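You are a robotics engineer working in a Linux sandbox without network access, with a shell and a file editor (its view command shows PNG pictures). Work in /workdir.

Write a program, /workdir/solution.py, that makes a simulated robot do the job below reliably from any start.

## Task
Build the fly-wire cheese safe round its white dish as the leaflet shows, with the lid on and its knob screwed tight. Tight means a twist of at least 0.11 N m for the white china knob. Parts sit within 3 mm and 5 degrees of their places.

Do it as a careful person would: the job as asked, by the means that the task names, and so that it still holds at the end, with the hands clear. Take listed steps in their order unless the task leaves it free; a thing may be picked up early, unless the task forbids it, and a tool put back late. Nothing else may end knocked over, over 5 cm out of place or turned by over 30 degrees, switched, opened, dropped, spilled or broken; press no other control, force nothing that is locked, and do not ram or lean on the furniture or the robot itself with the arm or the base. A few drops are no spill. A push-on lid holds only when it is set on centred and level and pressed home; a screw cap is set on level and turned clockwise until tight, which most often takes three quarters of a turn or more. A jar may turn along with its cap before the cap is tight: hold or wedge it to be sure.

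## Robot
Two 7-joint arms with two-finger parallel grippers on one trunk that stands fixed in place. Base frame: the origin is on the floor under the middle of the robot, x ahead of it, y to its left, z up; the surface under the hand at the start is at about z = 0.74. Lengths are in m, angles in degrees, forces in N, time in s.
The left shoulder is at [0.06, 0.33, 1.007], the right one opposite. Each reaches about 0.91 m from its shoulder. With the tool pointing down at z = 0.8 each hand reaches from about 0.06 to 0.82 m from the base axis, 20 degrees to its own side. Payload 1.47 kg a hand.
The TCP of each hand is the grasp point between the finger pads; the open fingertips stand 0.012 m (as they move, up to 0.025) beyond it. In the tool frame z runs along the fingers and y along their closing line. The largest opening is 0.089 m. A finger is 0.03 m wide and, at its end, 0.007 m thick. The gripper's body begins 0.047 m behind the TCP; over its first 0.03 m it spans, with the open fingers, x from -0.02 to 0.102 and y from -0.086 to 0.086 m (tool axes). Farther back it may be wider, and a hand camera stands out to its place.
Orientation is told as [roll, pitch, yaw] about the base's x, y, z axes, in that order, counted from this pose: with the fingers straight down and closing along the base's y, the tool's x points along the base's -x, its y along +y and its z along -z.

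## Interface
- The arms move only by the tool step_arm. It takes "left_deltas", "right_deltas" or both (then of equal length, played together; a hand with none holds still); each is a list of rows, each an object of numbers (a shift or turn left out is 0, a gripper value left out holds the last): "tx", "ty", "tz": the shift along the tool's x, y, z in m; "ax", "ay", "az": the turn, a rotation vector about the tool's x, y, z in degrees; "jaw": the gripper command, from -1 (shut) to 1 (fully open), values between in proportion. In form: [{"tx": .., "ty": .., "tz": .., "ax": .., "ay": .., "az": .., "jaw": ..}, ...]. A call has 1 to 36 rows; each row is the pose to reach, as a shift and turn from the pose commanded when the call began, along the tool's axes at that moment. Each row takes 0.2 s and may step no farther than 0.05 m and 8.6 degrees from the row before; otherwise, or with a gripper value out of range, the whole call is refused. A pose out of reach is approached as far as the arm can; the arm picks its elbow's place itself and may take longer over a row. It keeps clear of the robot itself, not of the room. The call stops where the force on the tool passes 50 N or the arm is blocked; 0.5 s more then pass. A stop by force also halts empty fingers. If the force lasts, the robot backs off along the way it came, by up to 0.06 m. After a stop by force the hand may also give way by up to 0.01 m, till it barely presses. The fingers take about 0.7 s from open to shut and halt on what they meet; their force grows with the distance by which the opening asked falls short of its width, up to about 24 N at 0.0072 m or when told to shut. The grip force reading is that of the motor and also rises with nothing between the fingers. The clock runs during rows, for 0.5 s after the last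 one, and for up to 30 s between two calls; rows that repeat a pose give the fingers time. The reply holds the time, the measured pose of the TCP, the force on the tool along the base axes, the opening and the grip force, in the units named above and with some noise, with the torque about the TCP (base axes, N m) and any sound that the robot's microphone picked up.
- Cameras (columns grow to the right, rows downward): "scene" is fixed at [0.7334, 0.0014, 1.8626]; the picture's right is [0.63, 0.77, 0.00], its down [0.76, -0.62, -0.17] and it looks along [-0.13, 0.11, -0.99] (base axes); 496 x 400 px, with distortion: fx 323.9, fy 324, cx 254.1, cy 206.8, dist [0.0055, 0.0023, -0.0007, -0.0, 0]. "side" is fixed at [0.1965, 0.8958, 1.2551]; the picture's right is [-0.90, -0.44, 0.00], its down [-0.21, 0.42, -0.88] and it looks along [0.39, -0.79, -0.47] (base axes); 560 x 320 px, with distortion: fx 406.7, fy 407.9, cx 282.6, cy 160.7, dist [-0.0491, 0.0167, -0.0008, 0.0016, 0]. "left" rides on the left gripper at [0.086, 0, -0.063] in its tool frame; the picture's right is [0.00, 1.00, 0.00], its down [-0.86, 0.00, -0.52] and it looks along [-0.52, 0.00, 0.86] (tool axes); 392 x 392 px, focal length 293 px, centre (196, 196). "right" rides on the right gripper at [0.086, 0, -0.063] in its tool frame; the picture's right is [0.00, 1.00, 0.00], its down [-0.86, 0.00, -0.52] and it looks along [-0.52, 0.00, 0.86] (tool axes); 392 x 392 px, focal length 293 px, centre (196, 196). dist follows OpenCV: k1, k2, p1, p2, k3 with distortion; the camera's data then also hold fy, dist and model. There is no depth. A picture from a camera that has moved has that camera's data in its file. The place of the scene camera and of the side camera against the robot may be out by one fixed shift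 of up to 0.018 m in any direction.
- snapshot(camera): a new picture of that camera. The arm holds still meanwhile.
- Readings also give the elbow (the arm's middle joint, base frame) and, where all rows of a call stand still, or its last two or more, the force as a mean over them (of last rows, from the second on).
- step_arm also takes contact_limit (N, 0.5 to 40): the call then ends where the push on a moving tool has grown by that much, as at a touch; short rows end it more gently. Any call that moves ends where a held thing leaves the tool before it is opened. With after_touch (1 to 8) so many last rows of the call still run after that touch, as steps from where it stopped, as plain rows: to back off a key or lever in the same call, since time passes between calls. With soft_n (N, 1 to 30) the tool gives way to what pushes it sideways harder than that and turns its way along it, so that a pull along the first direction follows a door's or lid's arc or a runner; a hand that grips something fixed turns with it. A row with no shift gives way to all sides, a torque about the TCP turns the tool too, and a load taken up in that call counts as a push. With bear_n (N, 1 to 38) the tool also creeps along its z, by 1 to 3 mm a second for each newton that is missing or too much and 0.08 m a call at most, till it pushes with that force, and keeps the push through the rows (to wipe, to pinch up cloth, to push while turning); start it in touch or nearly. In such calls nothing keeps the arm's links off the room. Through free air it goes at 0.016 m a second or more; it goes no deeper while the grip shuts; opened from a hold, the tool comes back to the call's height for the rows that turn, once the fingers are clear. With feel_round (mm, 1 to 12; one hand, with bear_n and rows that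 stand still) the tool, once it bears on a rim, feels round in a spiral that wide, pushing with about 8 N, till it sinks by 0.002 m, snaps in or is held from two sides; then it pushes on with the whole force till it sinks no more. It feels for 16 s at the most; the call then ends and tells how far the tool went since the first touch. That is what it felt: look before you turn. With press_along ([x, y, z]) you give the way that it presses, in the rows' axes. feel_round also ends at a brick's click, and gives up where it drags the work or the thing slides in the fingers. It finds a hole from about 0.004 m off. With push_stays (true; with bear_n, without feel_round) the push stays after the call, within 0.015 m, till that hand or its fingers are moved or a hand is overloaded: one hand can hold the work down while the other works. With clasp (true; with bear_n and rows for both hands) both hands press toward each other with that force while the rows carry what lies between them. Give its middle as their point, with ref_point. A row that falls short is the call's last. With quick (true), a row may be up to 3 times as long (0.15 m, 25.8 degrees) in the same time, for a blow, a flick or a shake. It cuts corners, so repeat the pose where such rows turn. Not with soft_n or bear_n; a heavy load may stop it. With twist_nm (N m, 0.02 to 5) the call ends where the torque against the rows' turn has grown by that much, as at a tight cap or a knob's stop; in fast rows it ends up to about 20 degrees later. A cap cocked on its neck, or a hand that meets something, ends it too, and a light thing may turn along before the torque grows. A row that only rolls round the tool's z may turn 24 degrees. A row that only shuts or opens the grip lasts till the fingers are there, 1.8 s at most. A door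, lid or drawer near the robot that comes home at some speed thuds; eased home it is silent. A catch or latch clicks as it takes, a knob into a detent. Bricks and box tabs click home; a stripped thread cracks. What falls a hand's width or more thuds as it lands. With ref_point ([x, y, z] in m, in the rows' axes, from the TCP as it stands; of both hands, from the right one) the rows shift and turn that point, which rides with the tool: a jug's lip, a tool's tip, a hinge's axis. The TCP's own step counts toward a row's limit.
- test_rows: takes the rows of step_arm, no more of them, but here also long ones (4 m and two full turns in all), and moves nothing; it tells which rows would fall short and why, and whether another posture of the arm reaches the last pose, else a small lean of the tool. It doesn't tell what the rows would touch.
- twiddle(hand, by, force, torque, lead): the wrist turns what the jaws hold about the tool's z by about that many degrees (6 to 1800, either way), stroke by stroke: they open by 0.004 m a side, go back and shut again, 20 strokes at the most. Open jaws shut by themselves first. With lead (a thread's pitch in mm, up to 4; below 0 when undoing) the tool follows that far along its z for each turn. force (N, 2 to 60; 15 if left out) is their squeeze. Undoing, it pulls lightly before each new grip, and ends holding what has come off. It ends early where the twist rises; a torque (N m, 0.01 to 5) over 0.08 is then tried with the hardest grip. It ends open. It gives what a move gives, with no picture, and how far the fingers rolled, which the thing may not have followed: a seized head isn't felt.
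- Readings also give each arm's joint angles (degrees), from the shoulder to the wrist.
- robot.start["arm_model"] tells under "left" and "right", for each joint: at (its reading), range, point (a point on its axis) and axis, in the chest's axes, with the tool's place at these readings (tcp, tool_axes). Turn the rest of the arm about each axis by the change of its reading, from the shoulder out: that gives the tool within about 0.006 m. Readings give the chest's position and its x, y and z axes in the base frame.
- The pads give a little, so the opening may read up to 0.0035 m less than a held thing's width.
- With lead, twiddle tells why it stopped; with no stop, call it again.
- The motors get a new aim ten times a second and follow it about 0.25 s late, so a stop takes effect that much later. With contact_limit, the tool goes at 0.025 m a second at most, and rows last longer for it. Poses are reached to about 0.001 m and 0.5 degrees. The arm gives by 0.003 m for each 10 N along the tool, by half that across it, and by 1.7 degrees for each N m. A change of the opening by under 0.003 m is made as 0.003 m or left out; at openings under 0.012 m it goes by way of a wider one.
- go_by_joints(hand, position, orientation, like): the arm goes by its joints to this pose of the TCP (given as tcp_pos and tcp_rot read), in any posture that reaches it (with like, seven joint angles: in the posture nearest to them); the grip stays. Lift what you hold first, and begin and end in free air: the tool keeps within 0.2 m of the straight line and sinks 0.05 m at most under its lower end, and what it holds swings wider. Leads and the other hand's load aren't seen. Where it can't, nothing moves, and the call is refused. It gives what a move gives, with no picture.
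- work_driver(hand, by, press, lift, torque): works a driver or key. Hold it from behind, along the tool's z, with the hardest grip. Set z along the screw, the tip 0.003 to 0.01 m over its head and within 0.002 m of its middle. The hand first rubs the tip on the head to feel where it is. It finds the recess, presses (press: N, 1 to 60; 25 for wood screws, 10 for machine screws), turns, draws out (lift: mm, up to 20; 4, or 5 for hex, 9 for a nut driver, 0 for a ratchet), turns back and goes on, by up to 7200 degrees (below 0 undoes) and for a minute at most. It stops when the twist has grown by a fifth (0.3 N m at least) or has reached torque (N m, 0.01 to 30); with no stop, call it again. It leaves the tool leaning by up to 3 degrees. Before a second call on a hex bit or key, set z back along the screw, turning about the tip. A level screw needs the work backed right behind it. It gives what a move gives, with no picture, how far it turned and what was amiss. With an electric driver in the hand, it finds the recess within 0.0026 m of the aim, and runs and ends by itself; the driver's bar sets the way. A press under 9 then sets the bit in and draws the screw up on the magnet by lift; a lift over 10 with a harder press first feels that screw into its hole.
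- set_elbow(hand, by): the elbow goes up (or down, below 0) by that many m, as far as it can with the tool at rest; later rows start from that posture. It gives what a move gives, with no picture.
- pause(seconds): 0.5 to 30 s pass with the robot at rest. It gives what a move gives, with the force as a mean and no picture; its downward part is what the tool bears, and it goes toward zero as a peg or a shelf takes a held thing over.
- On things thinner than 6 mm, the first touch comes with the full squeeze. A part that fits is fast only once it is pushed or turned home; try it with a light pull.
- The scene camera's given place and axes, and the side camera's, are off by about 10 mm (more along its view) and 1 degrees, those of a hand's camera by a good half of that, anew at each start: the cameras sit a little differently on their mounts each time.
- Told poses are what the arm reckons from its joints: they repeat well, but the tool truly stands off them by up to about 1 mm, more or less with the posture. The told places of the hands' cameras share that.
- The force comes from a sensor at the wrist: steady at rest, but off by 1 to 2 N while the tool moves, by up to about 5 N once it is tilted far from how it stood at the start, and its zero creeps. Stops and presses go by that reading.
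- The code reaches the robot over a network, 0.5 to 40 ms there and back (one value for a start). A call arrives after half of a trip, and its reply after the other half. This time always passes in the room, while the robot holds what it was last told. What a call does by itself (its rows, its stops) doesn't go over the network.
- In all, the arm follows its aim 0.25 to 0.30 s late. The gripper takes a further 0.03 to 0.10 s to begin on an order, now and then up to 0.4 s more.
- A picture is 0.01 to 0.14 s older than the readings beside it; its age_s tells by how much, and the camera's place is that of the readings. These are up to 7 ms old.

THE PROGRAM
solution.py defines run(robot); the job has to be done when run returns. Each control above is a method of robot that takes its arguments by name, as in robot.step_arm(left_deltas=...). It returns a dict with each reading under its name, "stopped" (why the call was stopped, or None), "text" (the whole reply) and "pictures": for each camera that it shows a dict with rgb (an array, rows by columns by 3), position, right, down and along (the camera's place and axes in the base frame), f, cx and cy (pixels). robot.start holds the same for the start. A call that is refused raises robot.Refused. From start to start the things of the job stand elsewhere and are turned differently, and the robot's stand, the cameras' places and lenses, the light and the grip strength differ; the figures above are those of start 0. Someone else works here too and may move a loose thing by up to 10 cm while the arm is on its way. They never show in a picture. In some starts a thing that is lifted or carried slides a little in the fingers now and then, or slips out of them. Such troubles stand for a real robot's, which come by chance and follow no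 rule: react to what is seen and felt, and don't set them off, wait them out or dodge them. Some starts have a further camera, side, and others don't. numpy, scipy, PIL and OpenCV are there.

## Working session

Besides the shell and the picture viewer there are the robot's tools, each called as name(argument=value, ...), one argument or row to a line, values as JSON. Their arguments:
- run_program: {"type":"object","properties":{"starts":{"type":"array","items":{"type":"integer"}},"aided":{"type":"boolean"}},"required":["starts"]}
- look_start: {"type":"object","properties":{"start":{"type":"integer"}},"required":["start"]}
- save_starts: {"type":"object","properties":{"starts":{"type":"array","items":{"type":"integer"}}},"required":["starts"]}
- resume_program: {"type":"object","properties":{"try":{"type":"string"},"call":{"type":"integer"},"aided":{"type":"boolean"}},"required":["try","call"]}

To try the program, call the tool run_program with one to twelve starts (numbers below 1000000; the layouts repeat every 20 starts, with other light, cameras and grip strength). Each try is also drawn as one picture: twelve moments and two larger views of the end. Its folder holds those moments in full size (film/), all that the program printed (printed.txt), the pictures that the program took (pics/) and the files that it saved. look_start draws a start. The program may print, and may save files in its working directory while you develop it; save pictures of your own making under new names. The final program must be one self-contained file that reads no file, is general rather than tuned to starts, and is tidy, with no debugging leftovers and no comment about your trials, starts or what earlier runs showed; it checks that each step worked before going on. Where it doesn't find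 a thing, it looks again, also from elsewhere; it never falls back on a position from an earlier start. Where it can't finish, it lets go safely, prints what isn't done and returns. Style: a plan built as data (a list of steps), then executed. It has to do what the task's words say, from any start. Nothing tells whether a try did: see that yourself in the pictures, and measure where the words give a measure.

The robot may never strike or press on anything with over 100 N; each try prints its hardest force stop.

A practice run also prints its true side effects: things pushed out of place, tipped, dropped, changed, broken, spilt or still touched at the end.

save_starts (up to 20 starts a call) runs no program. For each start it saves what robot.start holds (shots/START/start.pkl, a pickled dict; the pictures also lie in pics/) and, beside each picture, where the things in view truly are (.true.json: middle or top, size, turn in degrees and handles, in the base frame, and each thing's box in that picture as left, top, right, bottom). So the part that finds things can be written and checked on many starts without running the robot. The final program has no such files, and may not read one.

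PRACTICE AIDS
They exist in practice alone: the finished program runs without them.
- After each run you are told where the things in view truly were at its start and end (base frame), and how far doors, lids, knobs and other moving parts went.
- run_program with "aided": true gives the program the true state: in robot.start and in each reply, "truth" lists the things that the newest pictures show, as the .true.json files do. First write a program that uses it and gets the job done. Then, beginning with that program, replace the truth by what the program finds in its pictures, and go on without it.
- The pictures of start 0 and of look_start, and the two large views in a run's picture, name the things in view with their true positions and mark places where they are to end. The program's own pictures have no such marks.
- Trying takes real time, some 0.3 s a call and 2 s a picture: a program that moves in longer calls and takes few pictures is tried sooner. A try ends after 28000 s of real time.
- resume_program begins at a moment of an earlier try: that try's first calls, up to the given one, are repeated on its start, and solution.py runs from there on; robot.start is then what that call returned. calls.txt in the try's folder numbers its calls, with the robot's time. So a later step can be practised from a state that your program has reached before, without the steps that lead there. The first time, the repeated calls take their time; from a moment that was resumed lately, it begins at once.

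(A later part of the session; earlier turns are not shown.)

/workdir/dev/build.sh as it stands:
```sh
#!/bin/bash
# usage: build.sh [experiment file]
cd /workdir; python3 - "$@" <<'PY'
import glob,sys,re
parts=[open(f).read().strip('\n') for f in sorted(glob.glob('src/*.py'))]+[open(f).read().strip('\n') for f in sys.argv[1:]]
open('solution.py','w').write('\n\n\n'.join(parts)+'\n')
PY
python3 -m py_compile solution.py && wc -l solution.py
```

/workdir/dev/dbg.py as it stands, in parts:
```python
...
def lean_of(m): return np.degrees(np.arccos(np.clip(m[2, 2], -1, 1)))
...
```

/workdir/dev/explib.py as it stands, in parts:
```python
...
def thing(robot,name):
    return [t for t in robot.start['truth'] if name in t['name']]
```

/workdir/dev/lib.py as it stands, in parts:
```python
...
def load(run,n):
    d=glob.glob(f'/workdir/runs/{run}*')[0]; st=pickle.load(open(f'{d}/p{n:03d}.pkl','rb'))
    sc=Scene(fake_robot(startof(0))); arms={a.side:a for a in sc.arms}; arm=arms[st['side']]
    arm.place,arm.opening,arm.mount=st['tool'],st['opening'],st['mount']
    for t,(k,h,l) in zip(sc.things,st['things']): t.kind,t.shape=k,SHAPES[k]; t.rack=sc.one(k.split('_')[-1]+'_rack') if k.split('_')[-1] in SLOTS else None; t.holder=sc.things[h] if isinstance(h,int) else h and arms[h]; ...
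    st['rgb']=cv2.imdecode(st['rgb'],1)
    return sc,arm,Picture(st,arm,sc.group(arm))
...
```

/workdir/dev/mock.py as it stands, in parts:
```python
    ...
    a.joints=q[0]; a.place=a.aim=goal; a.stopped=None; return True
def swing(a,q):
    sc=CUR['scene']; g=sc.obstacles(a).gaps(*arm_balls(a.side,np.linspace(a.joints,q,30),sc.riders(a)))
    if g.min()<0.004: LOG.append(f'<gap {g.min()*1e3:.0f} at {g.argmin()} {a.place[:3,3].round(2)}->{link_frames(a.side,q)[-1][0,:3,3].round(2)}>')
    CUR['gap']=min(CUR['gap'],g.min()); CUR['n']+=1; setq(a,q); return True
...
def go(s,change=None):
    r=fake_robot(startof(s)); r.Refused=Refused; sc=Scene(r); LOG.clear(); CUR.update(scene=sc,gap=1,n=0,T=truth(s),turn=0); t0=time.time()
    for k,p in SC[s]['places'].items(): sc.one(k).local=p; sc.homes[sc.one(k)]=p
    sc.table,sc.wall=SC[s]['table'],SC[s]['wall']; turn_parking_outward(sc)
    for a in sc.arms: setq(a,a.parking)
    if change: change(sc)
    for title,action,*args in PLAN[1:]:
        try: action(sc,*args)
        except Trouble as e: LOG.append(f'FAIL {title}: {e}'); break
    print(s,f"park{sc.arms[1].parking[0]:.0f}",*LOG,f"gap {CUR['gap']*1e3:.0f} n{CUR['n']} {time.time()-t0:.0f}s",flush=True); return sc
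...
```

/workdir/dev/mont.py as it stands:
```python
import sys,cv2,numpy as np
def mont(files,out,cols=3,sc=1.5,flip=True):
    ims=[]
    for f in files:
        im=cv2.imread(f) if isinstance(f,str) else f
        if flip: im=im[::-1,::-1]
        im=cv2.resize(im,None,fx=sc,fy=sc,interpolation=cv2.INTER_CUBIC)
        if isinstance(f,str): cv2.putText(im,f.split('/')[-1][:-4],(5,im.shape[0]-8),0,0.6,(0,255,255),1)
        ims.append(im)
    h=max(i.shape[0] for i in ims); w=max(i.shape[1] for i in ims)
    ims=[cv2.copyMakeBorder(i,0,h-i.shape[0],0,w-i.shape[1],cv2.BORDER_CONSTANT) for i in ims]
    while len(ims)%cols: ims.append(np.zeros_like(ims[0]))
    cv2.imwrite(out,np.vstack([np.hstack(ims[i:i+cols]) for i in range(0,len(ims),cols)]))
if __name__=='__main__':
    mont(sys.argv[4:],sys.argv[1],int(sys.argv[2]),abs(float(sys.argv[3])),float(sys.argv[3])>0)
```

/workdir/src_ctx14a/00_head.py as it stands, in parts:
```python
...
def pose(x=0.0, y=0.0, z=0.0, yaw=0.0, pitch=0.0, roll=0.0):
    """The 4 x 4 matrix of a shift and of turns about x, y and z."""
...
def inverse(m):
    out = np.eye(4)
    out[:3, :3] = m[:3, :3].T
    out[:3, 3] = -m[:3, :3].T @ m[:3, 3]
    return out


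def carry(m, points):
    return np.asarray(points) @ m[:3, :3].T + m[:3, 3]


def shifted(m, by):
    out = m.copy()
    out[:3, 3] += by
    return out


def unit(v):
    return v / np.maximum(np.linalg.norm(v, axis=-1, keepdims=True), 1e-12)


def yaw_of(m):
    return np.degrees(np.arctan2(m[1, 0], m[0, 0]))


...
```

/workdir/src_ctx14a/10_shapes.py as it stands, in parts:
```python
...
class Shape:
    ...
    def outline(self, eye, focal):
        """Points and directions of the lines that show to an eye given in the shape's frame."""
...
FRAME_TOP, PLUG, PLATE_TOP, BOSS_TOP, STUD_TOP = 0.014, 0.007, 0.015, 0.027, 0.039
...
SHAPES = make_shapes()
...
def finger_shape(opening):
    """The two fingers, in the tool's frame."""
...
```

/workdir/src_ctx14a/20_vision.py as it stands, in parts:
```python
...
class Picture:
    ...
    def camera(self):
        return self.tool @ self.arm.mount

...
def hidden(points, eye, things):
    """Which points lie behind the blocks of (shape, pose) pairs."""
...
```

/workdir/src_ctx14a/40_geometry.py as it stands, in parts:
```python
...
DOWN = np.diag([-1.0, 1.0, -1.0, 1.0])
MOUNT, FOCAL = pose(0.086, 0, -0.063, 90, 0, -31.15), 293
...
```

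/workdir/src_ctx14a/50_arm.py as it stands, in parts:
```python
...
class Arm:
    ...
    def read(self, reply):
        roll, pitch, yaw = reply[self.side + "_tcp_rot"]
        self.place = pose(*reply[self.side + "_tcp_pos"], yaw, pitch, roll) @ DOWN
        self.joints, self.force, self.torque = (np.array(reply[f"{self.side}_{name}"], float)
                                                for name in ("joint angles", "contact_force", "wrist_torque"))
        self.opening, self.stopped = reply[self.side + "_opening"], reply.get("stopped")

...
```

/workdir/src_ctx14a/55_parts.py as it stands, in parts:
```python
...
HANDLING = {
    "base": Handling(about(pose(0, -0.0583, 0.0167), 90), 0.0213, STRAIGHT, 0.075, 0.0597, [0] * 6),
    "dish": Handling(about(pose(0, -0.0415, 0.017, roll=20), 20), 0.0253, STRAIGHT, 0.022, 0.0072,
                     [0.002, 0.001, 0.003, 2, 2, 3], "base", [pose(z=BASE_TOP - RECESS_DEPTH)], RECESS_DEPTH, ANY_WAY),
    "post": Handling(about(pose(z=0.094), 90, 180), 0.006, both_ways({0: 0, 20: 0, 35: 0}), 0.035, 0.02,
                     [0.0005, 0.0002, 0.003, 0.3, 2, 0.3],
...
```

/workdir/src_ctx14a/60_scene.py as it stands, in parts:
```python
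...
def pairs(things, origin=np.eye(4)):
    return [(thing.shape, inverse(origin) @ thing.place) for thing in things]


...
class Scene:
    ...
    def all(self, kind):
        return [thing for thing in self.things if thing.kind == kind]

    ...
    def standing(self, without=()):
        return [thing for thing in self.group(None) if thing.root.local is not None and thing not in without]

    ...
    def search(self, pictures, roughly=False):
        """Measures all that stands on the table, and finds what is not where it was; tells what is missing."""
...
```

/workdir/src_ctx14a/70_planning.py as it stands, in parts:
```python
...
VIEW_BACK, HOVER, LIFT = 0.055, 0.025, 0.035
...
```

View /tmp/m.png

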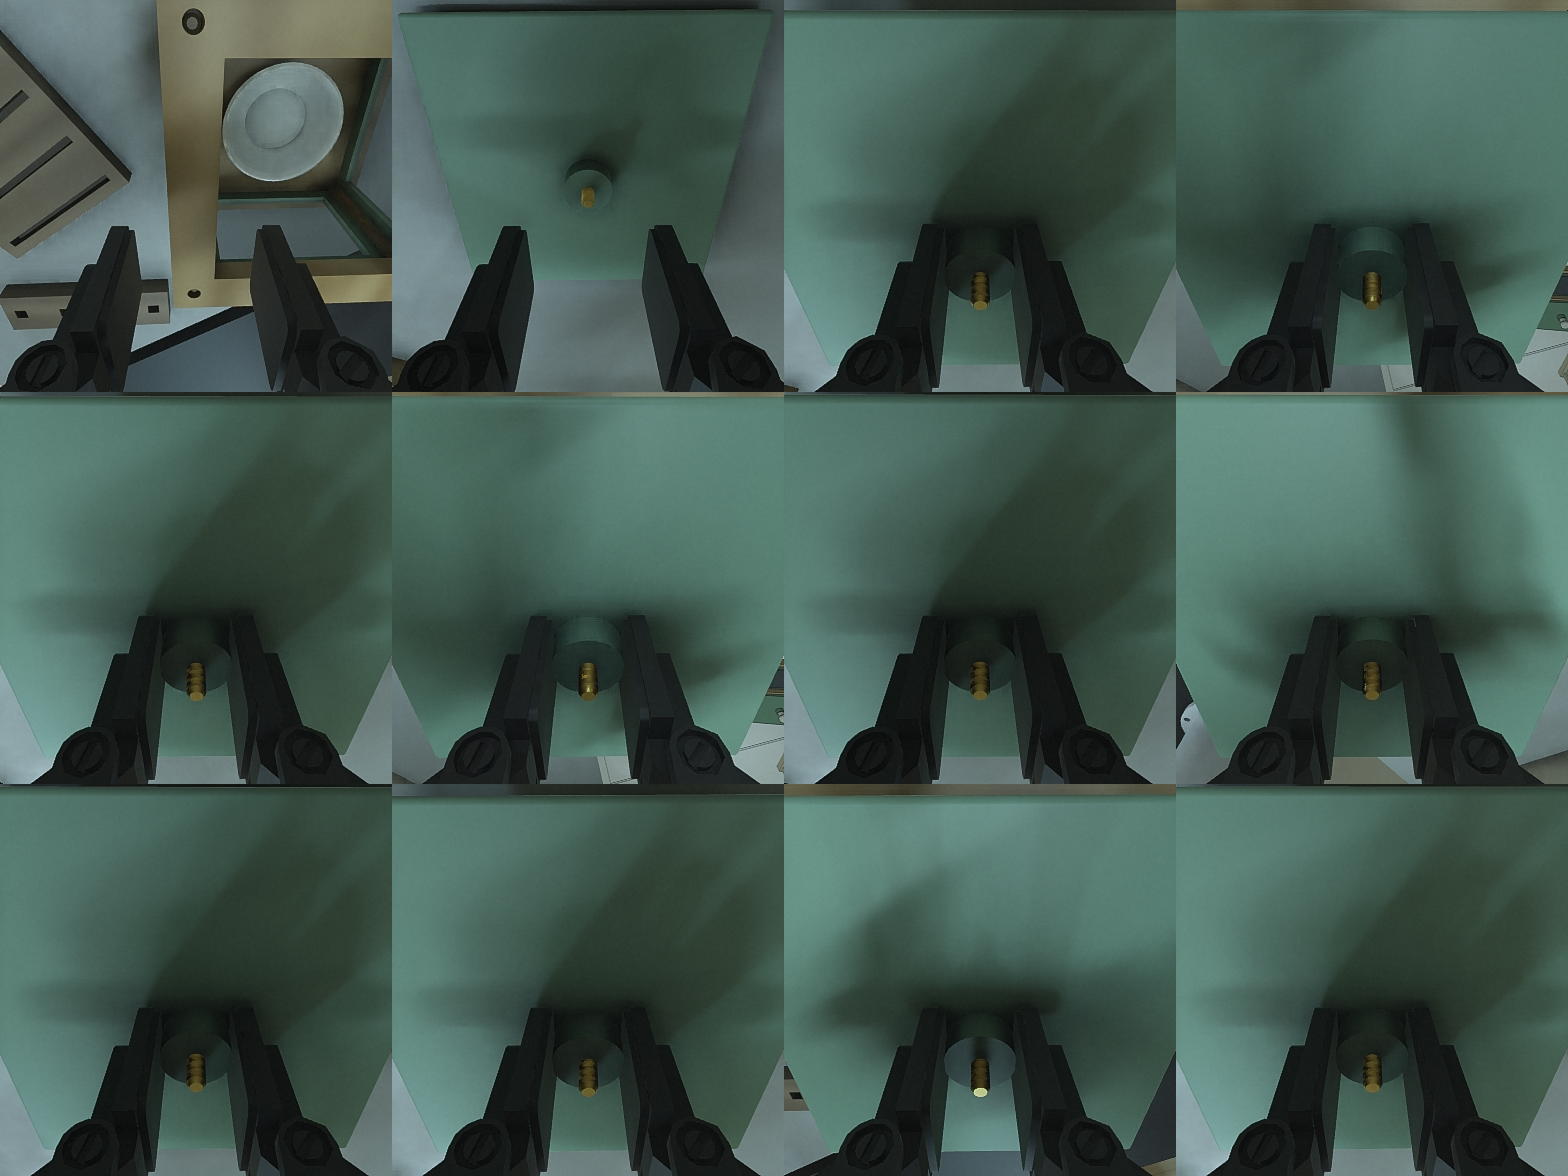

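```bash
cd /workdir/dev && cat > lo1.py <<'E'
from mock import *
import mock
def sight_of(scene,thing,tool,guides):
    arm=thing.holder; camera,sight,n=tool@arm.mount,np.zeros((2,2)),0
    cover = pairs(scene.standing()) + [(finger_shape(arm.opening), tool), (thing.shape, tool @ thing.local)]
    for shape, place in pairs(guides):
        points, ways = shape.outline(carry(inverse(place), camera[:3, 3]), FOCAL)
        points, ways = carry(place, points), ways @ place[:3, :3].T
        seen = carry(inverse(camera), points)
        shown = (np.abs(seen[:, :2]) < 0.62 * seen[:, 2:]).all(1) & ~hidden(points, camera[:3, 3], cover)
        normals = unit(np.cross(ways, points - camera[:3, 3]))[shown, :2]
        sight += normals.T @ normals; n+=shown.sum()
    return np.linalg.eigvalsh(sight),n
_lo=lib.lookout
OUT=[]
def lookout(scene,thing,tool,guides):
    r=_lo(scene,thing,tool,guides); e,n=sight_of(scene,thing,r,guides)
    sh=(pose(yaw=-yaw_of(tool))[:3,:3]@(r-tool)[:3,3]*100).round(1)
    OUT.append(f"{thing.kind[:2]} {e[0]:.0f}/{n}"+(f" yaw{(yaw_of(thing.local)+45)%90-45:.0f} t{180-lean_of(thing.local):.0f} {sh}" if thing.kind in('lid','dish','knob','frame') else ''))
    return r
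lib.lookout=lookout
import io,contextlib
for s in map(int,sys.argv[1:]):
    OUT.clear()
    with contextlib.redirect_stdout(io.StringIO()) as f: go(s)
    print(s,' | '.join(OUT), 'FAIL' in f.getvalue() and f.getvalue() or '',flush=True)
E
sed -i 's/^def swing(a,q):/def swing(a,q,*_):/; s/PLAN\[1:\]/PLAN[2:]/' mock.py; nproc; for g in "0 1 2 3 4" "5 6 7 8 9" "10 11 12 13 14" "15 16 17 18 19"; do OMP_NUM_THREADS=1 python3 lo1.py $g > /tmp/lo_${g%% *}.txt 2>&1 & done; wait; cat /tmp/lo_{0,5,10,15}.txt
```

```text
2
0 di 26/99 yaw0 t20 [0. 0. 0.] | po 38/126 | po 38/126 | po 29/98 | po 29/98 | pa 63/185 | pa 37/88 | pa 37/88 | pa 11/96 | fr 50/171 yaw-0 t0 [ 0.  -3.   2.5] | li 7/25 yaw32 t20 [-2.  -3.   2.5] | kn 40/139 yaw0 t0 [0. 0. 0.] 
1 di 39/114 yaw-19 t20 [0. 0. 0.] | po 15/57 | po 38/126 | po 26/69 | po 29/98 | pa 11/99 | pa 25/109 | pa 37/88 | pa 25/108 | fr 50/171 yaw-0 t0 [-0.  -3.   2.5] | li 7/25 yaw-32 t20 [-2.   3.   2.5] | kn 35/115 yaw-30 t0 [0. 0. 0.] 
2 di 39/104 yaw38 t20 [0. 0. 0.] | po 38/126 | po 26/69 | po 26/69 | po 29/98 | pa 37/88 | pa 37/88 | pa 37/88 | pa 37/88 | fr 50/171 yaw-0 t0 [-0.   3.   2.5] | li 10/62 yaw0 t0 [0.  0.  2.5] | kn 40/139 yaw0 t0 [0. 0. 0.] 
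3 di 39/105 yaw19 t20 [0. 0. 0.] | po 15/57 | po 38/126 | po 29/98 | po 26/69 | pa 37/88 | pa 37/88 | pa 37/88 | pa 25/108 | fr 50/171 yaw-0 t0 [-0.  -3.   2.5] | li 10/62 yaw0 t0 [0.  0.  2.5] | kn 40/139 yaw0 t0 [0. 0. 0.] 
4 di 39/105 yaw19 t20 [0. 0. 0.] | po 26/69 | po 38/126 | po 26/69 | po 29/98 | pa 37/88 | pa 37/88 | pa 37/88 | pa 37/88 | fr 50/171 yaw0 t0 [0.  3.  2.5] | li 10/62 yaw0 t0 [0.  0.  2.5] | kn 35/115 yaw30 t0 [0. 0. 0.] 
5 di 35/91 yaw19 t20 [0. 0. 0.] | po 38/126 | po 38/126 | po 26/69 | po 29/98 | pa 37/88 | pa 37/88 | pa 37/88 | pa 11/96 | fr 50/171 yaw-0 t0 [ 0.  -3.   2.5] | li 7/25 yaw-28 t20 [-2.   3.   2.5] | kn 40/139 yaw0 t0 [0. 0. 0.] 
6 di 40/123 yaw-32 t20 [0. 0. 0.] | po 15/57 | po 38/126 | po 26/69 | po 29/98 | pa 11/99 | pa 25/109 | pa 37/88 | pa 37/88 | fr 50/171 yaw0 t0 [0.  3.  2.5] | li 10/62 yaw0 t0 [0.  0.  2.5] | kn 40/139 yaw0 t0 [0. 0. 0.] 
7 di 39/112 yaw19 t20 [0. 0. 0.] | po 38/126 | po 38/87 | po 26/69 | po 29/98 | pa 37/179 | pa 11/97 | pa 37/88 | pa 25/108 | fr 50/171 yaw0 t0 [-0.  -3.   2.5] | li 20/57 yaw-0 t20 [ 2. -0.  6.] | kn 40/139 yaw0 t0 [0. 0. 0.] 
8 di 40/120 yaw0 t20 [0. 0. 0.] | po 15/57 | po 38/126 | po 29/98 | po 26/69 | pa 11/99 | pa 11/97 | pa 25/110 | pa 25/108 | fr 50/171 yaw-0 t0 [-0.  -3.   2.5] | li 10/62 yaw0 t0 [0.  0.  2.5] | kn 40/139 yaw0 t0 [0. 0. 0.] 
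9 di 40/120 yaw-0 t20 [0. 0. 0.] | po 38/126 | po 38/126 | po 29/98 | po 26/69 | pa 25/111 | pa 25/109 | pa 37/88 | pa 37/88 | fr 50/171 yaw0 t0 [-0.  -3.   2.5] | li 10/62 yaw0 t0 [0.  0.  2.5] | kn 40/139 yaw0 t0 [0. 0. 0.] 
10 di 39/114 yaw-19 t20 [0. 0. 0.] | po 15/57 | po 38/126 | po 29/98 | po 26/69 | pa 25/111 | pa 25/109 | pa 37/88 | pa 25/108 | fr 50/171 yaw0 t0 [-0.   3.   2.5] | li 10/62 yaw0 t0 [0.  0.  2.5] | kn 40/139 yaw0 t0 [0. 0. 0.] 
11 di 38/104 yaw19 t20 [0. 0. 0.] | po 15/57 | po 38/126 | po 26/69 | po 29/98 | pa 25/111 | pa 37/88 | pa 25/110 | pa 11/96 | fr 50/171 yaw-0 t0 [0.  3.  2.5] | li 7/25 yaw-28 t20 [-2.   3.   2.5] | kn 40/139 yaw0 t0 [0. 0. 0.] 
12 di 39/114 yaw-19 t20 [0. 0. 0.] | po 38/126 | po 38/126 | po 26/69 | po 29/98 | pa 11/99 | pa 25/109 | pa 37/88 | pa 11/96 | fr 50/171 yaw-0 t0 [ 0.  -3.   2.5] | li 10/62 yaw0 t0 [0.  0.  2.5] | kn 40/139 yaw0 t0 [0. 0. 0.] 
13 di 38/103 yaw-38 t20 [0. 0. 0.] | po 15/57 | po 38/126 | po 26/69 | po 29/98 | pa 37/179 | pa 25/109 | pa 25/110 | pa 11/96 | fr 50/171 yaw-0 t0 [ 0.  -3.   2.5] | li 10/62 yaw0 t0 [0.  0.  2.5] | kn 40/139 yaw0 t0 [0. 0. 0.] 
14 di 35/107 yaw-32 t20 [0. 0. 0.] | po 15/57 | po 38/126 | po 26/69 | po 29/98 | pa 25/111 | pa 37/88 | pa 37/88 | pa 25/108 | fr 50/171 yaw-0 t0 [-0.   3.   2.5] | li 10/62 yaw0 t0 [0.  0.  2.5] | kn 40/139 yaw0 t0 [0. 0. 0.] 
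15 di 39/104 yaw38 t20 [0. 0. 0.] | po 15/57 | po 38/126 | po 29/98 | po 26/69 | pa 25/111 | pa 25/109 | pa 25/110 | pa 11/96 | fr 50/171 yaw-0 t0 [-0.   3.   2.5] | li 10/62 yaw0 t0 [0.  0.  2.5] | kn 40/139 yaw0 t0 [0. 0. 0.] 
16 di 40/120 yaw0 t20 [0. 0. 0.] | po 38/105 | po 38/126 | po 26/69 | po 29/98 | pa 11/99 | pa 37/195 | pa 37/88 | pa 11/96 | fr 50/171 yaw0 t0 [ 0.  -3.   2.5] | li 7/25 yaw32 t20 [-2.  -3.   2.5] | kn 40/139 yaw0 t0 [0. 0. 0.] 
17 di 40/120 yaw-0 t20 [0. 0. 0.] | po 38/126 | po 38/126 | po 29/98 | po 26/69 | pa 25/111 | pa 11/97 | pa 37/88 | pa 11/96 | fr 50/171 yaw0 t0 [ 0.  -3.   2.5] | li 7/25 yaw-32 t20 [-2.   3.   2.5] | kn 40/139 yaw0 t0 [0. 0. 0.] 
18 di 40/120 yaw-0 t20 [0. 0. 0.] | po 15/57 | po 38/126 | po 26/69 | po 29/98 | pa 11/99 | pa 25/109 | pa 37/88 | pa 25/108 | fr 50/171 yaw-0 t0 [ 0.  -3.   2.5] | li 7/25 yaw-28 t20 [-2.   3.   2.5] | kn 40/139 yaw0 t0 [0. 0. 0.] 
19 di 35/91 yaw19 t20 [0. 0. 0.] | po 38/126 | po 38/126 | po 26/69 | po 29/98 | pa 37/88 | pa 37/88 | pa 37/88 | pa 37/88 | fr 50/171 yaw-0 t0 [ 0.  -3.   2.5] | li 10/62 yaw0 t0 [0.  0.  2.5] | kn 40/139 yaw0 t0 [0. 0. 0.] 
```

```bash
cd /workdir && dev/build.sh dev/dbg.py && cat dev/restore.py dev/expQ.py
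```

```text
1962 solution.py
def restore(robot, run, n):
    """The scene as it was at picture n of a run."""
    import glob
    d = glob.glob(f'/workdir/runs/{run}*')[0]; sc = Scene(robot); arms = {a.side: a for a in sc.arms}
    for k in range(7, n + 1):
        st = pickle.load(open(f'{d}/p{k:03d}.pkl', 'rb')); arms[st['side']].mount = st['mount']
    for t, (k, h, l) in zip(sc.things, st['things']):
        t.holder = sc.things[h] if isinstance(h, int) else h and arms[h]; t.local = l
        how = HANDLING.get(t.kind)
        if how and isinstance(t.holder, Thing) and t.holder.kind == how.holder:
            t.seat = int(np.argmin([apart(s, l)[0] for s in how.seats]))
        if t.kind in KIT: sc.homes[t] = pose(*t.place[:2, 3], TABLE, yaw_of(t.place))
    S = pickle.load(open('/workdir/dev/scenes.pkl', 'rb'))[int(d.split('start')[-1]) % 20]
    for k, p in S['places'].items(): sc.homes[sc.one(k)] = p
    sc.table, sc.wall, sc.calibrated = S['table'], S['wall'], True; turn_parking_outward(sc)
    return sc
def run(robot):
    arm = Arm(robot, 'left')
    print(p6(arm.place), yaw_of(arm.place), lean_of(arm.place), 'F', arm.force, 'T', arm.torque * 100, arm.opening, robot.start['stopped'])
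    r = robot.snapshot(camera='left')
    for t in r.get('truth', []):
        if 'dish' in t['name'] or 'base' in t['name']: print({k: v for k, v in t.items() if k != 'box'})
```

run_program(
  starts=[164],
)

```text
start 164: the program ran to its end; ended at 743 s after 494 calls; force stops 0; side effects: none; picture: runs/079_start164/film.png
truly, at the start (base frame, m): oak safe base middle [0.402, -0.176, 0.751], turned -123.0 degrees; grooved corner post middle [0.355, 0.19, 0.811], turned -123.0 degrees; fly-wire panel middle [0.436, 0.044, 0.798], turned -88.0 degrees; grooved corner post middle [0.326, 0.144, 0.811], turned -33.0 degrees; fly-wire panel middle [0.482, 0.046, 0.798], turned -88.0 degrees; grooved corner post middle [0.297, 0.099, 0.811], turned -123.0 degrees; fly-wire panel middle [0.528, 0.047, 0.798], turned -88.0 degrees; grooved corner post middle [0.268, 0.053, 0.811], turned 147.0 degrees; fly-wire panel middle [0.574, 0.049, 0.798], turned -88.0 degrees; white cheese dish middle [0.61, 0.248, 0.754], turned -180.0 degrees; square top frame middle [0.343, -0.432, 0.747], turned -121.0 degrees; green safe lid middle [0.625, -0.458, 0.759], turned -91.0 degrees; white china knob middle [0.568, -0.229, 0.754], turned 96.0 degrees; panel rack middle [0.505, 0.047, 0.75], turned -88.0 degrees; post rack middle [0.312, 0.121, 0.751], turned -123.0 degrees; cheese safe leaflet middle [0.736, -0.122, 0.873], turned -96.0 degrees
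truly, at the end (base frame, m): oak safe base middle [0.402, -0.176, 0.751], turned -123.0 degrees; grooved corner post middle [0.502, -0.154, 0.811], turned 147.0 degrees; fly-wire panel middle [0.463, -0.215, 0.814], turned -123.0 degrees; grooved corner post middle [0.423, -0.275, 0.811], turned 57.0 degrees; fly-wire panel middle [0.363, -0.236, 0.814], turned 147.0 degrees; grooved corner post middle [0.302, -0.197, 0.811], turned -33.0 degrees; fly-wire panel middle [0.441, -0.116, 0.814], turned 147.0 degrees; grooved corner post middle [0.38, -0.076, 0.811], turned -123.0 degrees; fly-wire panel middle [0.342, -0.137, 0.814], turned -123.0 degrees; white cheese dish middle [0.402, -0.177, 0.77], turned 82.0 degrees; square top frame middle [0.401, -0.176, 0.874], turned -33.0 degrees; green safe lid middle [0.57, -0.485, 0.759], turned 178.0 degrees; white china knob middle [0.568, -0.229, 0.754], turned 96.0 degrees; living room light switch middle [0.35, -0.687, 1.15], slid to -0.0 (shut 0.0, open 0.003)
truly, parts that move: living room light switch slides from 0 (shut) to 3 (open) mm: -0 at the start, -0 to -0 on the way, -0 at the end
put the lid on: the base is not where it was
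put the lid on: the lid is not where it was
put the lid on: the base is not where it was
put the lid on: the base is not where it was
put the lid on: the base is not where it was
Not done: put the lid on; set the knob on its stud; screw the knob tight; take the hands clear
```

```bash
cd /workdir && grep -n -A75 'put the lid' runs/079_start164/log.txt | head -60 | cut -c1-170; cd dev; python3 - <<'E'
from lib import *
import glob
for run in ['079_start164']:
    d=f'/workdir/runs/{run}'
    st=pickle.load(open(sorted(glob.glob(d+'/p0*.pkl'))[-1],'rb'))
    print(st['side'], st['mount'][:3,3], Rotation.from_matrix((inverse(MOUNT)@st['mount'])[:3,:3]).as_rotvec(degrees=True))
E
```

```text
517:444 == put the lid on
518-448    swing r [24, -5, 5, 125, 0, 60, 62] -> [-13, 22, 0, 92, 0, 65, -12]
519-450    swing r [-11, 22, -2, 92, 1, 65, -12] -> [-13, 29, 0, 100, 0, 51, -12]
520-451    p61 lid 0.79/145 [-0.4  0.4  0.1]
521-451    p61 lid 0.72/146 [1.2 0.3 0.2]
522-451    p61 lid 0.73/146 [1.2 0.3 0.2]
523-457   take lid right tilt 0 w=24.0 at [ 623.8 -457.5] q=[-11.  34.  -2. 102.   2.  44. -13.]
524-459    p62 lid@hand 0.92/57 [-0.2  0.  -1.2 -0.1  0.8 -0. ]
525-459    p62 lid@hand 0.96/59 [ 0.9  0.1 -1.   0.2  0.3 -0.1]
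526-459   measure_in_hand lid True p62 [  1.    0.1  40.9 179.9   0.2  -0.4]
527-462    swing r [-11, 31, -2, 101, 1, 49, -13] -> [-13, 21, 0, 89, 0, 70, -12]
528-464    swing r [-11, 21, -2, 89, 1, 70, -12] -> [24, -17, 0, 138, 0, 60, -33]
529-465    p63 base 0.00/0 [0. 0. 0.]
530-465    p63 base 0.00/0 [0. 0. 0.]
531-465    p63 base 0.00/0 [0. 0. 0.]
532-465    p63 base/frame 0.00/0 [0. 0. 0.]
533-465    p63 base/frame 0.00/0 [0. 0. 0.]
534-465    p63 base/frame 0.00/0 [0. 0. 0.]
535-465   insert RAISED Trouble('the base is not where it was')
536-471    swing r [24, -17, 0, 138, 0, 60, -33] -> [-13, 22, 0, 87, 0, 71, -12]
537-473    swing r [-12, 22, -1, 87, 0, 71, -12] -> [-13, 33, 0, 99, 0, 48, -12]
538-474    p64 lid@hand 0.92/58 [-0. -0.  0.  0. -0. -0.]
539-474    p64 lid@hand 0.95/57 [ 0.8  0.   0.2  0.1 -0.5 -0.1]
540-474    p64 lid@hand 1.00/52 [ 0.8  0.   0.2 -0.  -0.5 -0. ]
541-474   measure_in_hand lid True p64 [  1.6   0.1  41.1 179.9   0.2   0.3]
542-477    stop r stopped in row 10 (right hand): the force on the tool changed by as mu [ 627.9 -460.8  781.7] F [0.2 0.4 0.3]
543-477   lower above 0.6 err [ 0.8 -0.2  0.6 -0.1 -0.1  0. ] F [0.2 0.4 0.3]
544-485    swing r [-12, 29, -1, 100, 1, 51, -13] -> [-30, -42, 0, 125, 0, 60, 0]
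545-487    swing l [-29, -42, 0, 125, -1, 60, 0] -> [8, -28, 0, 122, -6, 50, 11]
546-491    swing l [8, -28, 0, 122, -6, 50, 10] -> [13, 8, 0, 78, 30, 87, -77]
547-497    swing l [13, 7, 0, 78, 30, 87, -77] -> [27, 20, 0, 57, -30, 114, 107]
548-502    swing l [29, 20, -3, 58, -30, 114, 106] -> [-30, -42, 0, 125, 0, 60, 0]
549-504    swing r [-29, -42, -1, 125, -1, 60, 1] -> [8, -28, 0, 122, -6, 50, 11]
550-507    swing r [7, -28, 0, 122, -6, 50, 10] -> [13, 8, 0, 78, 30, 87, -77]
551-512    swing r [12, 8, 1, 78, 30, 87, -77] -> [27, 20, 0, 57, -30, 114, 107]
552-513    p68 base 0.89/1187 [-0.1  0.3 -0. ]
553-513    p68 base 0.89/1187 [-0.1  0.3 -0. ]
554-513    p68 base 0.89/1187 [-0.1  0.3 -0. ]
555-513    p68 lid 0.76/384 [-0.6 -0.7  0.3]
556-513    p68 lid 0.72/384 [-0.6 -1.1  0.4]
557-513    p68 lid 0.67/384 [-0.4 -2.6  0.3]
558-513    p65 panel_rack 1.00/365 [ 1.  -0.1  0.1]
559-513    p65 post_rack 1.00/152 [-0.4  1.   0.1]
560-513    p68 knob 0.97/36 [0.2 0.1 0. ]
561-513   survey 
562:513 == put the lid on
563-521    swing r [29, 20, -3, 57, -29, 114, 106] -> [-13, 30, 0, 99, 0, 52, -12]
564-522    p71 lid 0.02/146 [ 0.5 -0.7  0.1]
565-522    p71 lid 0.02/146 [-0.1  0.9  0.5]
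566-522    p71 lid 0.30/84 [ 11.3 -32.7  -0. ]
567-522   take RAISED Trouble('the lid is not where it was')
568-526    swing r [-14, 30, 1, 98, -1, 52, -12] -> [-30, -42, 0, 125, 0, 60, 0]
569-528    swing l [-29, -42, -1, 125, -1, 60, 1] -> [8, -28, 0, 122, -6, 50, 11]
570-531    swing l [8, -28, 0, 122, -6, 50, 10] -> [13, 8, 0, 78, 30, 87, -77]
571-537    swing l [12, 8, 1, 78, 30, 87, -77] -> [27, 20, 0, 57, -30, 114, 107]
572-543    swing l [30, 20, -5, 58, -29, 114, 106] -> [-30, -42, 0, 125, 0, 60, 0]
573-545    swing r [-29, -42, 0, 125, -1, 60, 1] -> [8, -28, 0, 122, -6, 50, 11]
574-548    swing r [8, -28, 0, 123, -6, 50, 10] -> [13, 8, 0, 78, 30, 87, -77]
575-555    swing r [13, 7, 0, 78, 30, 87, -77] -> [27, 20, 0, 57, -30, 114, 107]
576-556    p75 base 0.88/1184 [-0.1  0.2  0. ]
right [ 0.0734 -0.0005 -0.0551] [0.0019 0.4314 0.402 ]
```

```bash
cd /workdir/dev && cat > lo2.py <<'E'
from lib import *
import glob
M={}
for d in sorted(glob.glob('/workdir/runs/*_start*')):
    s=int(d.split('start')[-1])
    fs=sorted(glob.glob(d+'/p0*.pkl'))
    if len(fs)<20 or int(d.split('/')[-1][:3])<30: continue
    for f in fs[8:40]:
        try: st=pickle.load(open(f,'rb')); M[s,st['side']]=st['mount']
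        except Exception: pass
X=np.array([(m-MOUNT)[:3,3]*1e3 for m in M.values()]); print(len(X),'std',X.std(0),'min',X.min(0),'max',X.max(0), 'norm max',np.linalg.norm(X,axis=1).max())
R=np.array([Rotation.from_matrix((inverse(MOUNT)@m)[:3,:3]).as_rotvec(degrees=True) for m in M.values()]); print('rot',R.std(0),np.abs(R).max(0))
print(np.sort(X[:,0])[:12])
pickle.dump(M,open('mounts.pkl','wb'))
E
python3 lo2.py
```

```text
45 std [4.0133 2.6564 5.2589] min [-12.5998  -7.126   -7.8854] max [ 7.8064  5.1249 14.2445] norm max 14.89640353809027
rot [0.4003 0.3222 0.3459] [0.8872 0.7982 0.9191]
[-12.5998 -11.2722  -6.0125  -4.9095  -4.6968  -4.2014  -4.1802  -3.7326  -3.3843  -3.0839  -3.0797  -2.5009]
```

```bash
cd /workdir/dev && cat > lo3.py <<'E'
from lib import *
def sight(mount,local,tool,cover0,guides,opening=0.024):
    camera,S,n=tool@mount,np.zeros((2,2)),0
    cover = cover0 + [(finger_shape(opening), tool), (SHAPES['lid'], tool @ local)]
    for shape, place in guides:
        points, ways = shape.outline(carry(inverse(place), camera[:3, 3]), FOCAL)
        points, ways = carry(place, points), ways @ place[:3, :3].T
        seen = carry(inverse(camera), points)
        shown = (np.abs(seen[:, :2]) < 0.62 * seen[:, 2:]).all(1) & ~hidden(points, camera[:3, 3], cover)
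        normals = unit(np.cross(ways, points - camera[:3, 3]))[shown, :2]
        S += normals.T @ normals; n+=shown.sum()
    return np.linalg.eigvalsh(S)[0],n
frame=pose(0,0,0); G=[(SHAPES['frame'],frame)]
how=HANDLING['lid']
mounts={'nom':(0,0,0),'-13,+8':(-.013,0,.008),'-16,0':(-.016,0,0),'-8,+15':(-.008,0,.015),'y+14':(0,.014,0),'y-14':(0,-.014,0),'+12':(.012,0,0)}
print(' '*14,*[f'{k:>24}' for k in mounts])
for yaw in (0,15,30,45):
  for tilt,rise in ((0,0),(-20,.004),(20,.004),(-30,.005),(30,.005)):
    grip=pose(yaw=yaw)@pose(z=.0215)@DOWN@pose(0,0,-rise,pitch=tilt)@pose(z=-.02); local=inverse(grip)
    tool=pose(z=FRAME_TOP-PLUG+PLUG+HOVER)@grip; row=[]
    for k,m in mounts.items():
        mount=shifted(MOUNT,m); base=[(0,0,0),*product((0,-.02,.02,-.04,.04),(0,-.03,.03),(.025,.06,.1))]
        res=[]
        for sh in base:
            e,n=sight(mount,local,shifted(tool,carry(pose(yaw=yaw_of(tool)),sh)),G,G); res.append((np.linalg.norm(sh)/.04+20/(e+1),e,n,sh))
        c,e,n,sh=min(res); row.append(f'{e:4.0f}/{n:3d} ({sh[0]*100:3.0f},{sh[1]*100:3.0f},{sh[2]*100:3.0f})')
    print(f'yaw{yaw:3d} t{tilt:4d}  ',*[f'{r:>24}' for r in row])
E
python3 lo3.py
```

```text
                                    nom                   -13,+8                    -16,0                   -8,+15                     y+14                     y-14                      +12
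yaw  0 t   0       10/ 62 (  0,  0,  2)      0/  0 (  0,  0,  0)      0/  0 (  0,  0,  0)     11/ 41 ( -2,  0, 10)     17/ 49 ( -2,  0,  6)     17/ 49 ( -2,  0,  6)     26/ 69 ( -2,  0,  2)
yaw  0 t -20       20/ 57 (  2,  0,  6)      0/  0 (  0,  0,  0)      0/  0 (  0,  0,  0)      3/ 12 (  4,  0, 10)      9/ 41 (  0,  0,  2)      9/ 41 (  0,  0,  2)     17/ 53 (  0,  0,  2)
yaw  0 t  20       26/ 67 ( -4,  0,  2)      8/ 39 ( -4,  0,  2)      7/ 20 ( -4,  0,  6)     12/ 60 ( -2,  0,  2)     43/104 ( -2,  3,  2)     43/104 ( -2, -3,  2)     34/ 91 ( -2, -3,  2)
yaw  0 t -30       13/ 45 (  2, -3,  2)      0/  0 (  0,  0,  0)      0/  0 (  0,  0,  0)      6/ 37 (  4,  0,  6)     13/ 50 (  2,  0,  2)     13/ 50 (  2,  0,  2)     20/ 67 (  0,  0,  2)
yaw  0 t  30       33/ 89 ( -2, -3,  2)     15/ 68 ( -4,  0,  2)     15/ 68 ( -4,  0,  2)     17/ 99 ( -4,  0,  2)     38/ 95 ( -2,  3,  2)     38/ 95 ( -2, -3,  2)     41/ 99 ( -2,  3,  2)
yaw 15 t   0       15/ 54 ( -2,  0,  6)      3/  9 ( -2,  0,  6)      1/  6 ( -2, -3,  2)     11/ 33 ( -2,  0, 10)     13/ 50 ( -2,  0,  2)     30/ 75 (  0, -3,  2)     15/ 65 ( -2,  0,  2)
yaw 15 t -20        9/ 43 (  0, -3,  2)      1/  4 (  2,  0, 10)      1/  3 (  2,  0,  6)      8/ 21 (  2,  0, 10)      9/ 37 (  0,  0,  2)     12/ 43 (  0, -3,  2)     16/ 59 (  0,  0,  2)
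yaw 15 t  20       20/ 69 ( -2, -3,  2)      8/ 20 ( -4, -3,  2)      8/ 36 ( -4,  0,  2)      9/ 52 ( -4,  0,  2)     19/ 75 ( -4,  0,  2)     42/103 ( -2, -3,  2)     34/ 92 ( -2, -3,  2)
yaw 15 t -30       11/ 34 (  0, -3,  2)      2/  6 (  4,  0,  6)      1/  4 (  4,  0,  6)      6/ 20 (  4, -3,  6)     10/ 31 (  0,  0,  2)     13/ 40 (  2, -3,  6)     19/ 58 (  0,  0,  2)
yaw 15 t  30       22/ 72 ( -2, -3,  2)     18/ 56 ( -4, -3,  2)     17/ 52 ( -4, -3,  2)     20/ 69 ( -4, -3,  2)     21/103 ( -4,  0,  2)     47/118 ( -4, -3,  2)     29/ 84 ( -2, -3,  2)
yaw 30 t   0       12/ 32 ( -4,  0,  2)      5/ 13 ( -4, -3,  6)      5/ 13 ( -4,  0,  6)      7/ 16 ( -4, -3,  6)     12/ 38 ( -4, -3,  2)     13/ 47 (  0,  0,  0)     35/ 88 ( -2,  0,  2)
yaw 30 t -20        7/ 25 ( -2, -3,  2)      3/  8 (  0,  0, 10)      2/  5 ( -2, -3,  2)      8/ 19 (  0,  0, 10)     11/ 37 ( -2, -3,  2)     14/ 46 (  0, -3,  2)     15/ 59 (  0,  0,  0)
yaw 30 t  20       35/ 99 ( -4,  0,  2)      5/ 24 ( -4, -3,  2)      4/ 22 ( -4, -3,  2)     20/ 53 ( -4, -3,  2)     14/ 74 ( -4,  0,  2)     27/ 68 ( -2,  0,  2)     44/116 ( -4,  0,  2)
yaw 30 t -30        8/ 23 ( -2, -3,  2)      3/  9 (  4,  0, 10)      1/  4 (  4,  0, 10)      4/ 12 (  0, -3,  6)     13/ 56 (  2,  0,  6)     11/ 38 (  0,  0,  2)     12/ 49 (  0,  0,  2)
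yaw 30 t  30       37/ 97 ( -4,  0,  2)     12/ 47 ( -4, -3,  2)      4/ 45 ( -4,  3,  6)     14/ 55 ( -4, -3,  2)     24/ 97 ( -4,  3,  2)     36/ 91 ( -4,  0,  2)     49/137 ( -4,  0,  2)
yaw 45 t   0       18/ 38 (  0,  0,  0)      5/ 12 ( -2,  0,  2)      6/ 14 ( -2,  0,  2)      9/ 20 (  0,  0,  0)     11/ 38 (  0,  0,  0)     11/ 38 (  0,  0,  0)     25/ 50 (  0,  0,  0)
yaw 45 t -20       16/ 32 ( -2,  0,  2)      0/  0 (  0,  0,  0)      1/  2 (  0,  0,  2)      1/  2 ( -4,  0,  6)     11/ 43 ( -2,  0,  6)     11/ 43 ( -2,  0,  6)     14/ 28 (  0,  0,  0)
yaw 45 t  20       31/ 68 ( -2,  0,  2)     15/ 40 ( -4,  0,  2)     17/ 42 ( -4,  0,  2)     15/ 38 ( -4,  0,  2)     26/ 64 ( -4,  0,  2)     26/ 64 ( -4,  0,  2)     35/ 74 (  0,  0,  0)
yaw 45 t -30       16/ 32 (  2,  0,  2)      0/  0 (  0,  0,  0)      0/  0 (  0,  0,  0)      0/  0 (  0,  0,  0)     10/ 37 (  0,  0,  6)     10/ 37 (  0,  0,  6)     24/ 60 (  0,  0,  2)
yaw 45 t  30       38/ 94 ( -4,  0,  2)     23/ 58 ( -4,  0,  2)     22/ 58 ( -4,  0,  2)     24/ 60 ( -4,  0,  2)     36/ 89 ( -4,  0,  2)     36/ 89 ( -4,  0,  2)     38/ 86 ( -2,  0,  2)
```

```bash
cd /workdir && cat runs/*/printed.txt 2>/dev/null | grep -v '^The cheese' | grep -E '^(put|stand|slide|set|screw|bring|find|see|draw|take|let)' | sed -E 's/[0-9]+/N/' | sort | uniq -c | sort -rn | head -40; echo; python3 - <<'E'
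import glob,re
for f in sorted(glob.glob('/workdir/runs/*/log.txt')):
    t=open(f).read()
    if '== put the lid on' not in t or int(f.split('/')[3][:3])<30: continue
    s=t.split('== put the lid on')[-1].split('== set the knob')[0]
    L=s.split('\n'); i=next((k for k,l in enumerate(L) if 'measure_in_hand' in l),None)
    if i is None: continue
    b=[l.split(None,2)[2] for l in L[i:] if re.search(r' p\d+ base',l)]
    lo=[l.split('lower')[1] for l in L if ' lower ' in l]
    print(f.split('/')[3],b[:2],'|',lo[:1])
E
```

```text
     28 slide panel N into the grooves: no free spot was found for the lying_panel
     21 slide panel N into the grooves: no grip was found for the panel
     20 slide panel N into the grooves: the panel does not go into its seat
     18 slide panel N into the grooves: the panel_rack is not where it was
     16 put the dish into the recess: the dish has slipped out of the fingers
     15 slide panel N into the grooves: the panel has slipped out of the fingers
     15 slide panel N into the grooves: the left arm did not get through
     15 set the top frame on the pegs: the frame has slipped out of the fingers
     13 put the lid on: the base is not where it was
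     12 stand post N in the base: the post has slipped out of the fingers
     12 slide panel N into the grooves: the panel is not seen as it should lie in the fingers
     12 put the lid on: the lid has slipped out of the fingers
     12 put the dish into the recess: no free spot was found for the dish
     11 put the lid on: the lid is not where it was
      9 stand post N in the base: the post_rack is not where it was
      8 slide panel N into the grooves True
      6 slide panel N into the grooves: the panel's seat is out of reach with this grip
      6 set the top frame on the pegs: not found: frame
      6 put the dish into the recess: the dish was not gripped
      6 bring the panels within reach: the panel_rack is not where it was
      5 set the top frame on the pegs: the frame is not where it was
      5 set the knob on its stud: the knob was not gripped
      5 set the knob on its stud: the knob is not where it was
      5 put the lid on: the right arm did not get through
      5 put the dish into the recess: the dish is not where it was
      5 put the dish into the recess: the dish does not go into its seat
      4 stand post N in the base: the post keeps showing elsewhere
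      4 set the base within reach: no free spot was found for the frame
      4 screw the knob tight: the base is not where it was
      4 let go safely: the panel's seat is out of reach with this grip
      4 find the parts: the right arm did not get through
      3 stand post N in the base: the post is not where it was
      3 stand post N in the base: not found: post
      3 slide panel N into the grooves: the panel was not gripped
      3 slide panel N into the grooves: the panel is not where it was
      3 set the knob on its stud: no free spot was found for the knob
      3 put the lid on: not found: lid
      2 stand post N in the base: the post is not seen as it should lie in the fingers
      2 stand post N in the base: the lying_post was not gripped
      2 stand post N in the base: the lying_post is not where it was

037_start113 ['base 0.92/60 [-0.2 -0.4 -0. ]', 'base 0.92/60 [-0.2 -0.3 -0. ]'] | [' above 0.2 err [ 0.1 -0.   0.2 -0.  -0.3  0.1] F [-0.7 -0.5  0.1]']
040_start116 ['base 0.91/80 [-0.5 -0.2 -0.3]', 'base 0.91/80 [-0.5 -0.2 -0.3]'] | [' above -0.1 err [ 0.3  0.4 -0.1  0.1 -0.1  0.3] F [-0.9  0.4  0.5]']
043_start102 ['base 0.75/1241 [-0.2  1.6  0.3]', 'base 0.75/1241 [-0.2  1.6  0.3]'] | []
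044_start105 ['base 0.83/70 [ 1.   0.  -0.1]', 'base 0.82/70 [ 1.   0.  -0.1]'] | [' above 0.1 err [ 0.6 -0.2  0.1  0.  -0.1 -0.1] F [-0.1 -0.3  0.1]']
045_start106 ['base 0.76/83 [-0.4 -0.3 -0.1]', 'base 0.76/83 [-0.4 -0.3 -0.1]'] | [' above 0.4 err [ 0.1  0.4  0.4  0.  -0.1  0.1] F [ 0.2  0.1 -0.2]']
046_start110 ['base 0.72/88 [ 0.1 -0.1  0.2]', 'base 0.72/88 [ 0.1 -0.1  0.2]'] | [' above 0.4 err [-0.3 -0.5  0.4 -0.   0.2 -0. ] F [-0.1  0.2  0.3]']
049_start115 ['base 0.87/88 [ 0.3  0.5 -0. ]', 'base 0.88/88 [ 0.2  0.5 -0. ]'] | [' above -0.9 err [-0.2 -0.1 -0.9  0.2  0.  -0.3] F [0.  0.2 0.8]']
052_start128 ['base 0.60/112 [-0.6 -0.4  0.1]', 'base 0.62/112 [-0.6 -0.4  0.1]'] | [' above 0.1 err [-0.2  0.1  0.1  0.   0.   0. ] F [-0.2 -0.6  0.2]']
065_start143 ['base 0.85/80 [0.1 0.3 0.1]', 'base 0.82/80 [0.1 0.3 0.1]'] | [' above -0.0 err [ 0.   0.8 -0.   0.1  0.2 -0. ] F [-1.1 -0.9  0.4]']
065_start144 ['base 0.80/76 [ 0.2  0.3 -0. ]', 'base 0.80/76 [ 0.2  0.3 -0. ]'] | [' above 0.3 err [ 0.4 -0.1  0.3 -0.1  0.3  0. ] F [-0.3 -0.2  0.7]']
065_start152 ['base 0.95/111 [-0.5 -1.   0. ]', 'base/frame 0.92/65 [ 0.1 -0. ]'] | [' above -0.2 err [ 0.   0.1 -0.2 -0.  -0.2  0.2] F [-0.3  0.   0.7]']
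065_start4208 ['base 0.90/57 [-0.4 -0.3  0. ]', 'base 0.90/57 [-0.4 -0.3  0. ]'] | [' above -0.1 err [-0.4  0.4 -0.1  0.  -0.1  0. ] F [-0.1 -0.4  0.3]']
065_start5311 ['base 0.81/37 [ 1.1  1.1 -0.1]', 'base 0.81/37 [ 1.1  1.1 -0.1]'] | [' above -0.2 err [ 0.2  0.5 -0.2  0.2 -0.2  0.1] F [ 0.2 -0.3 -0.2]']
072_start160 ['base 0.91/109 [-0.6 -0.2  0. ]', 'base 0.91/109 [-0.6 -0.2  0. ]'] | [' above -0.8 err [-0.2 -0.4 -0.8 -0.  -0.1 -0.2] F [ 0.  -0.6  0.4]']
079_start164 ['base 0.50/4 [ 0.6 -0.   0.2]', 'base 1.00/4 [ 1.   0.1 -0.1]'] | [' above 0.8 err [ 0.6  0.2  0.8 -0.1 -0.2  0.1] F [0.6 0.  0.7]']
```

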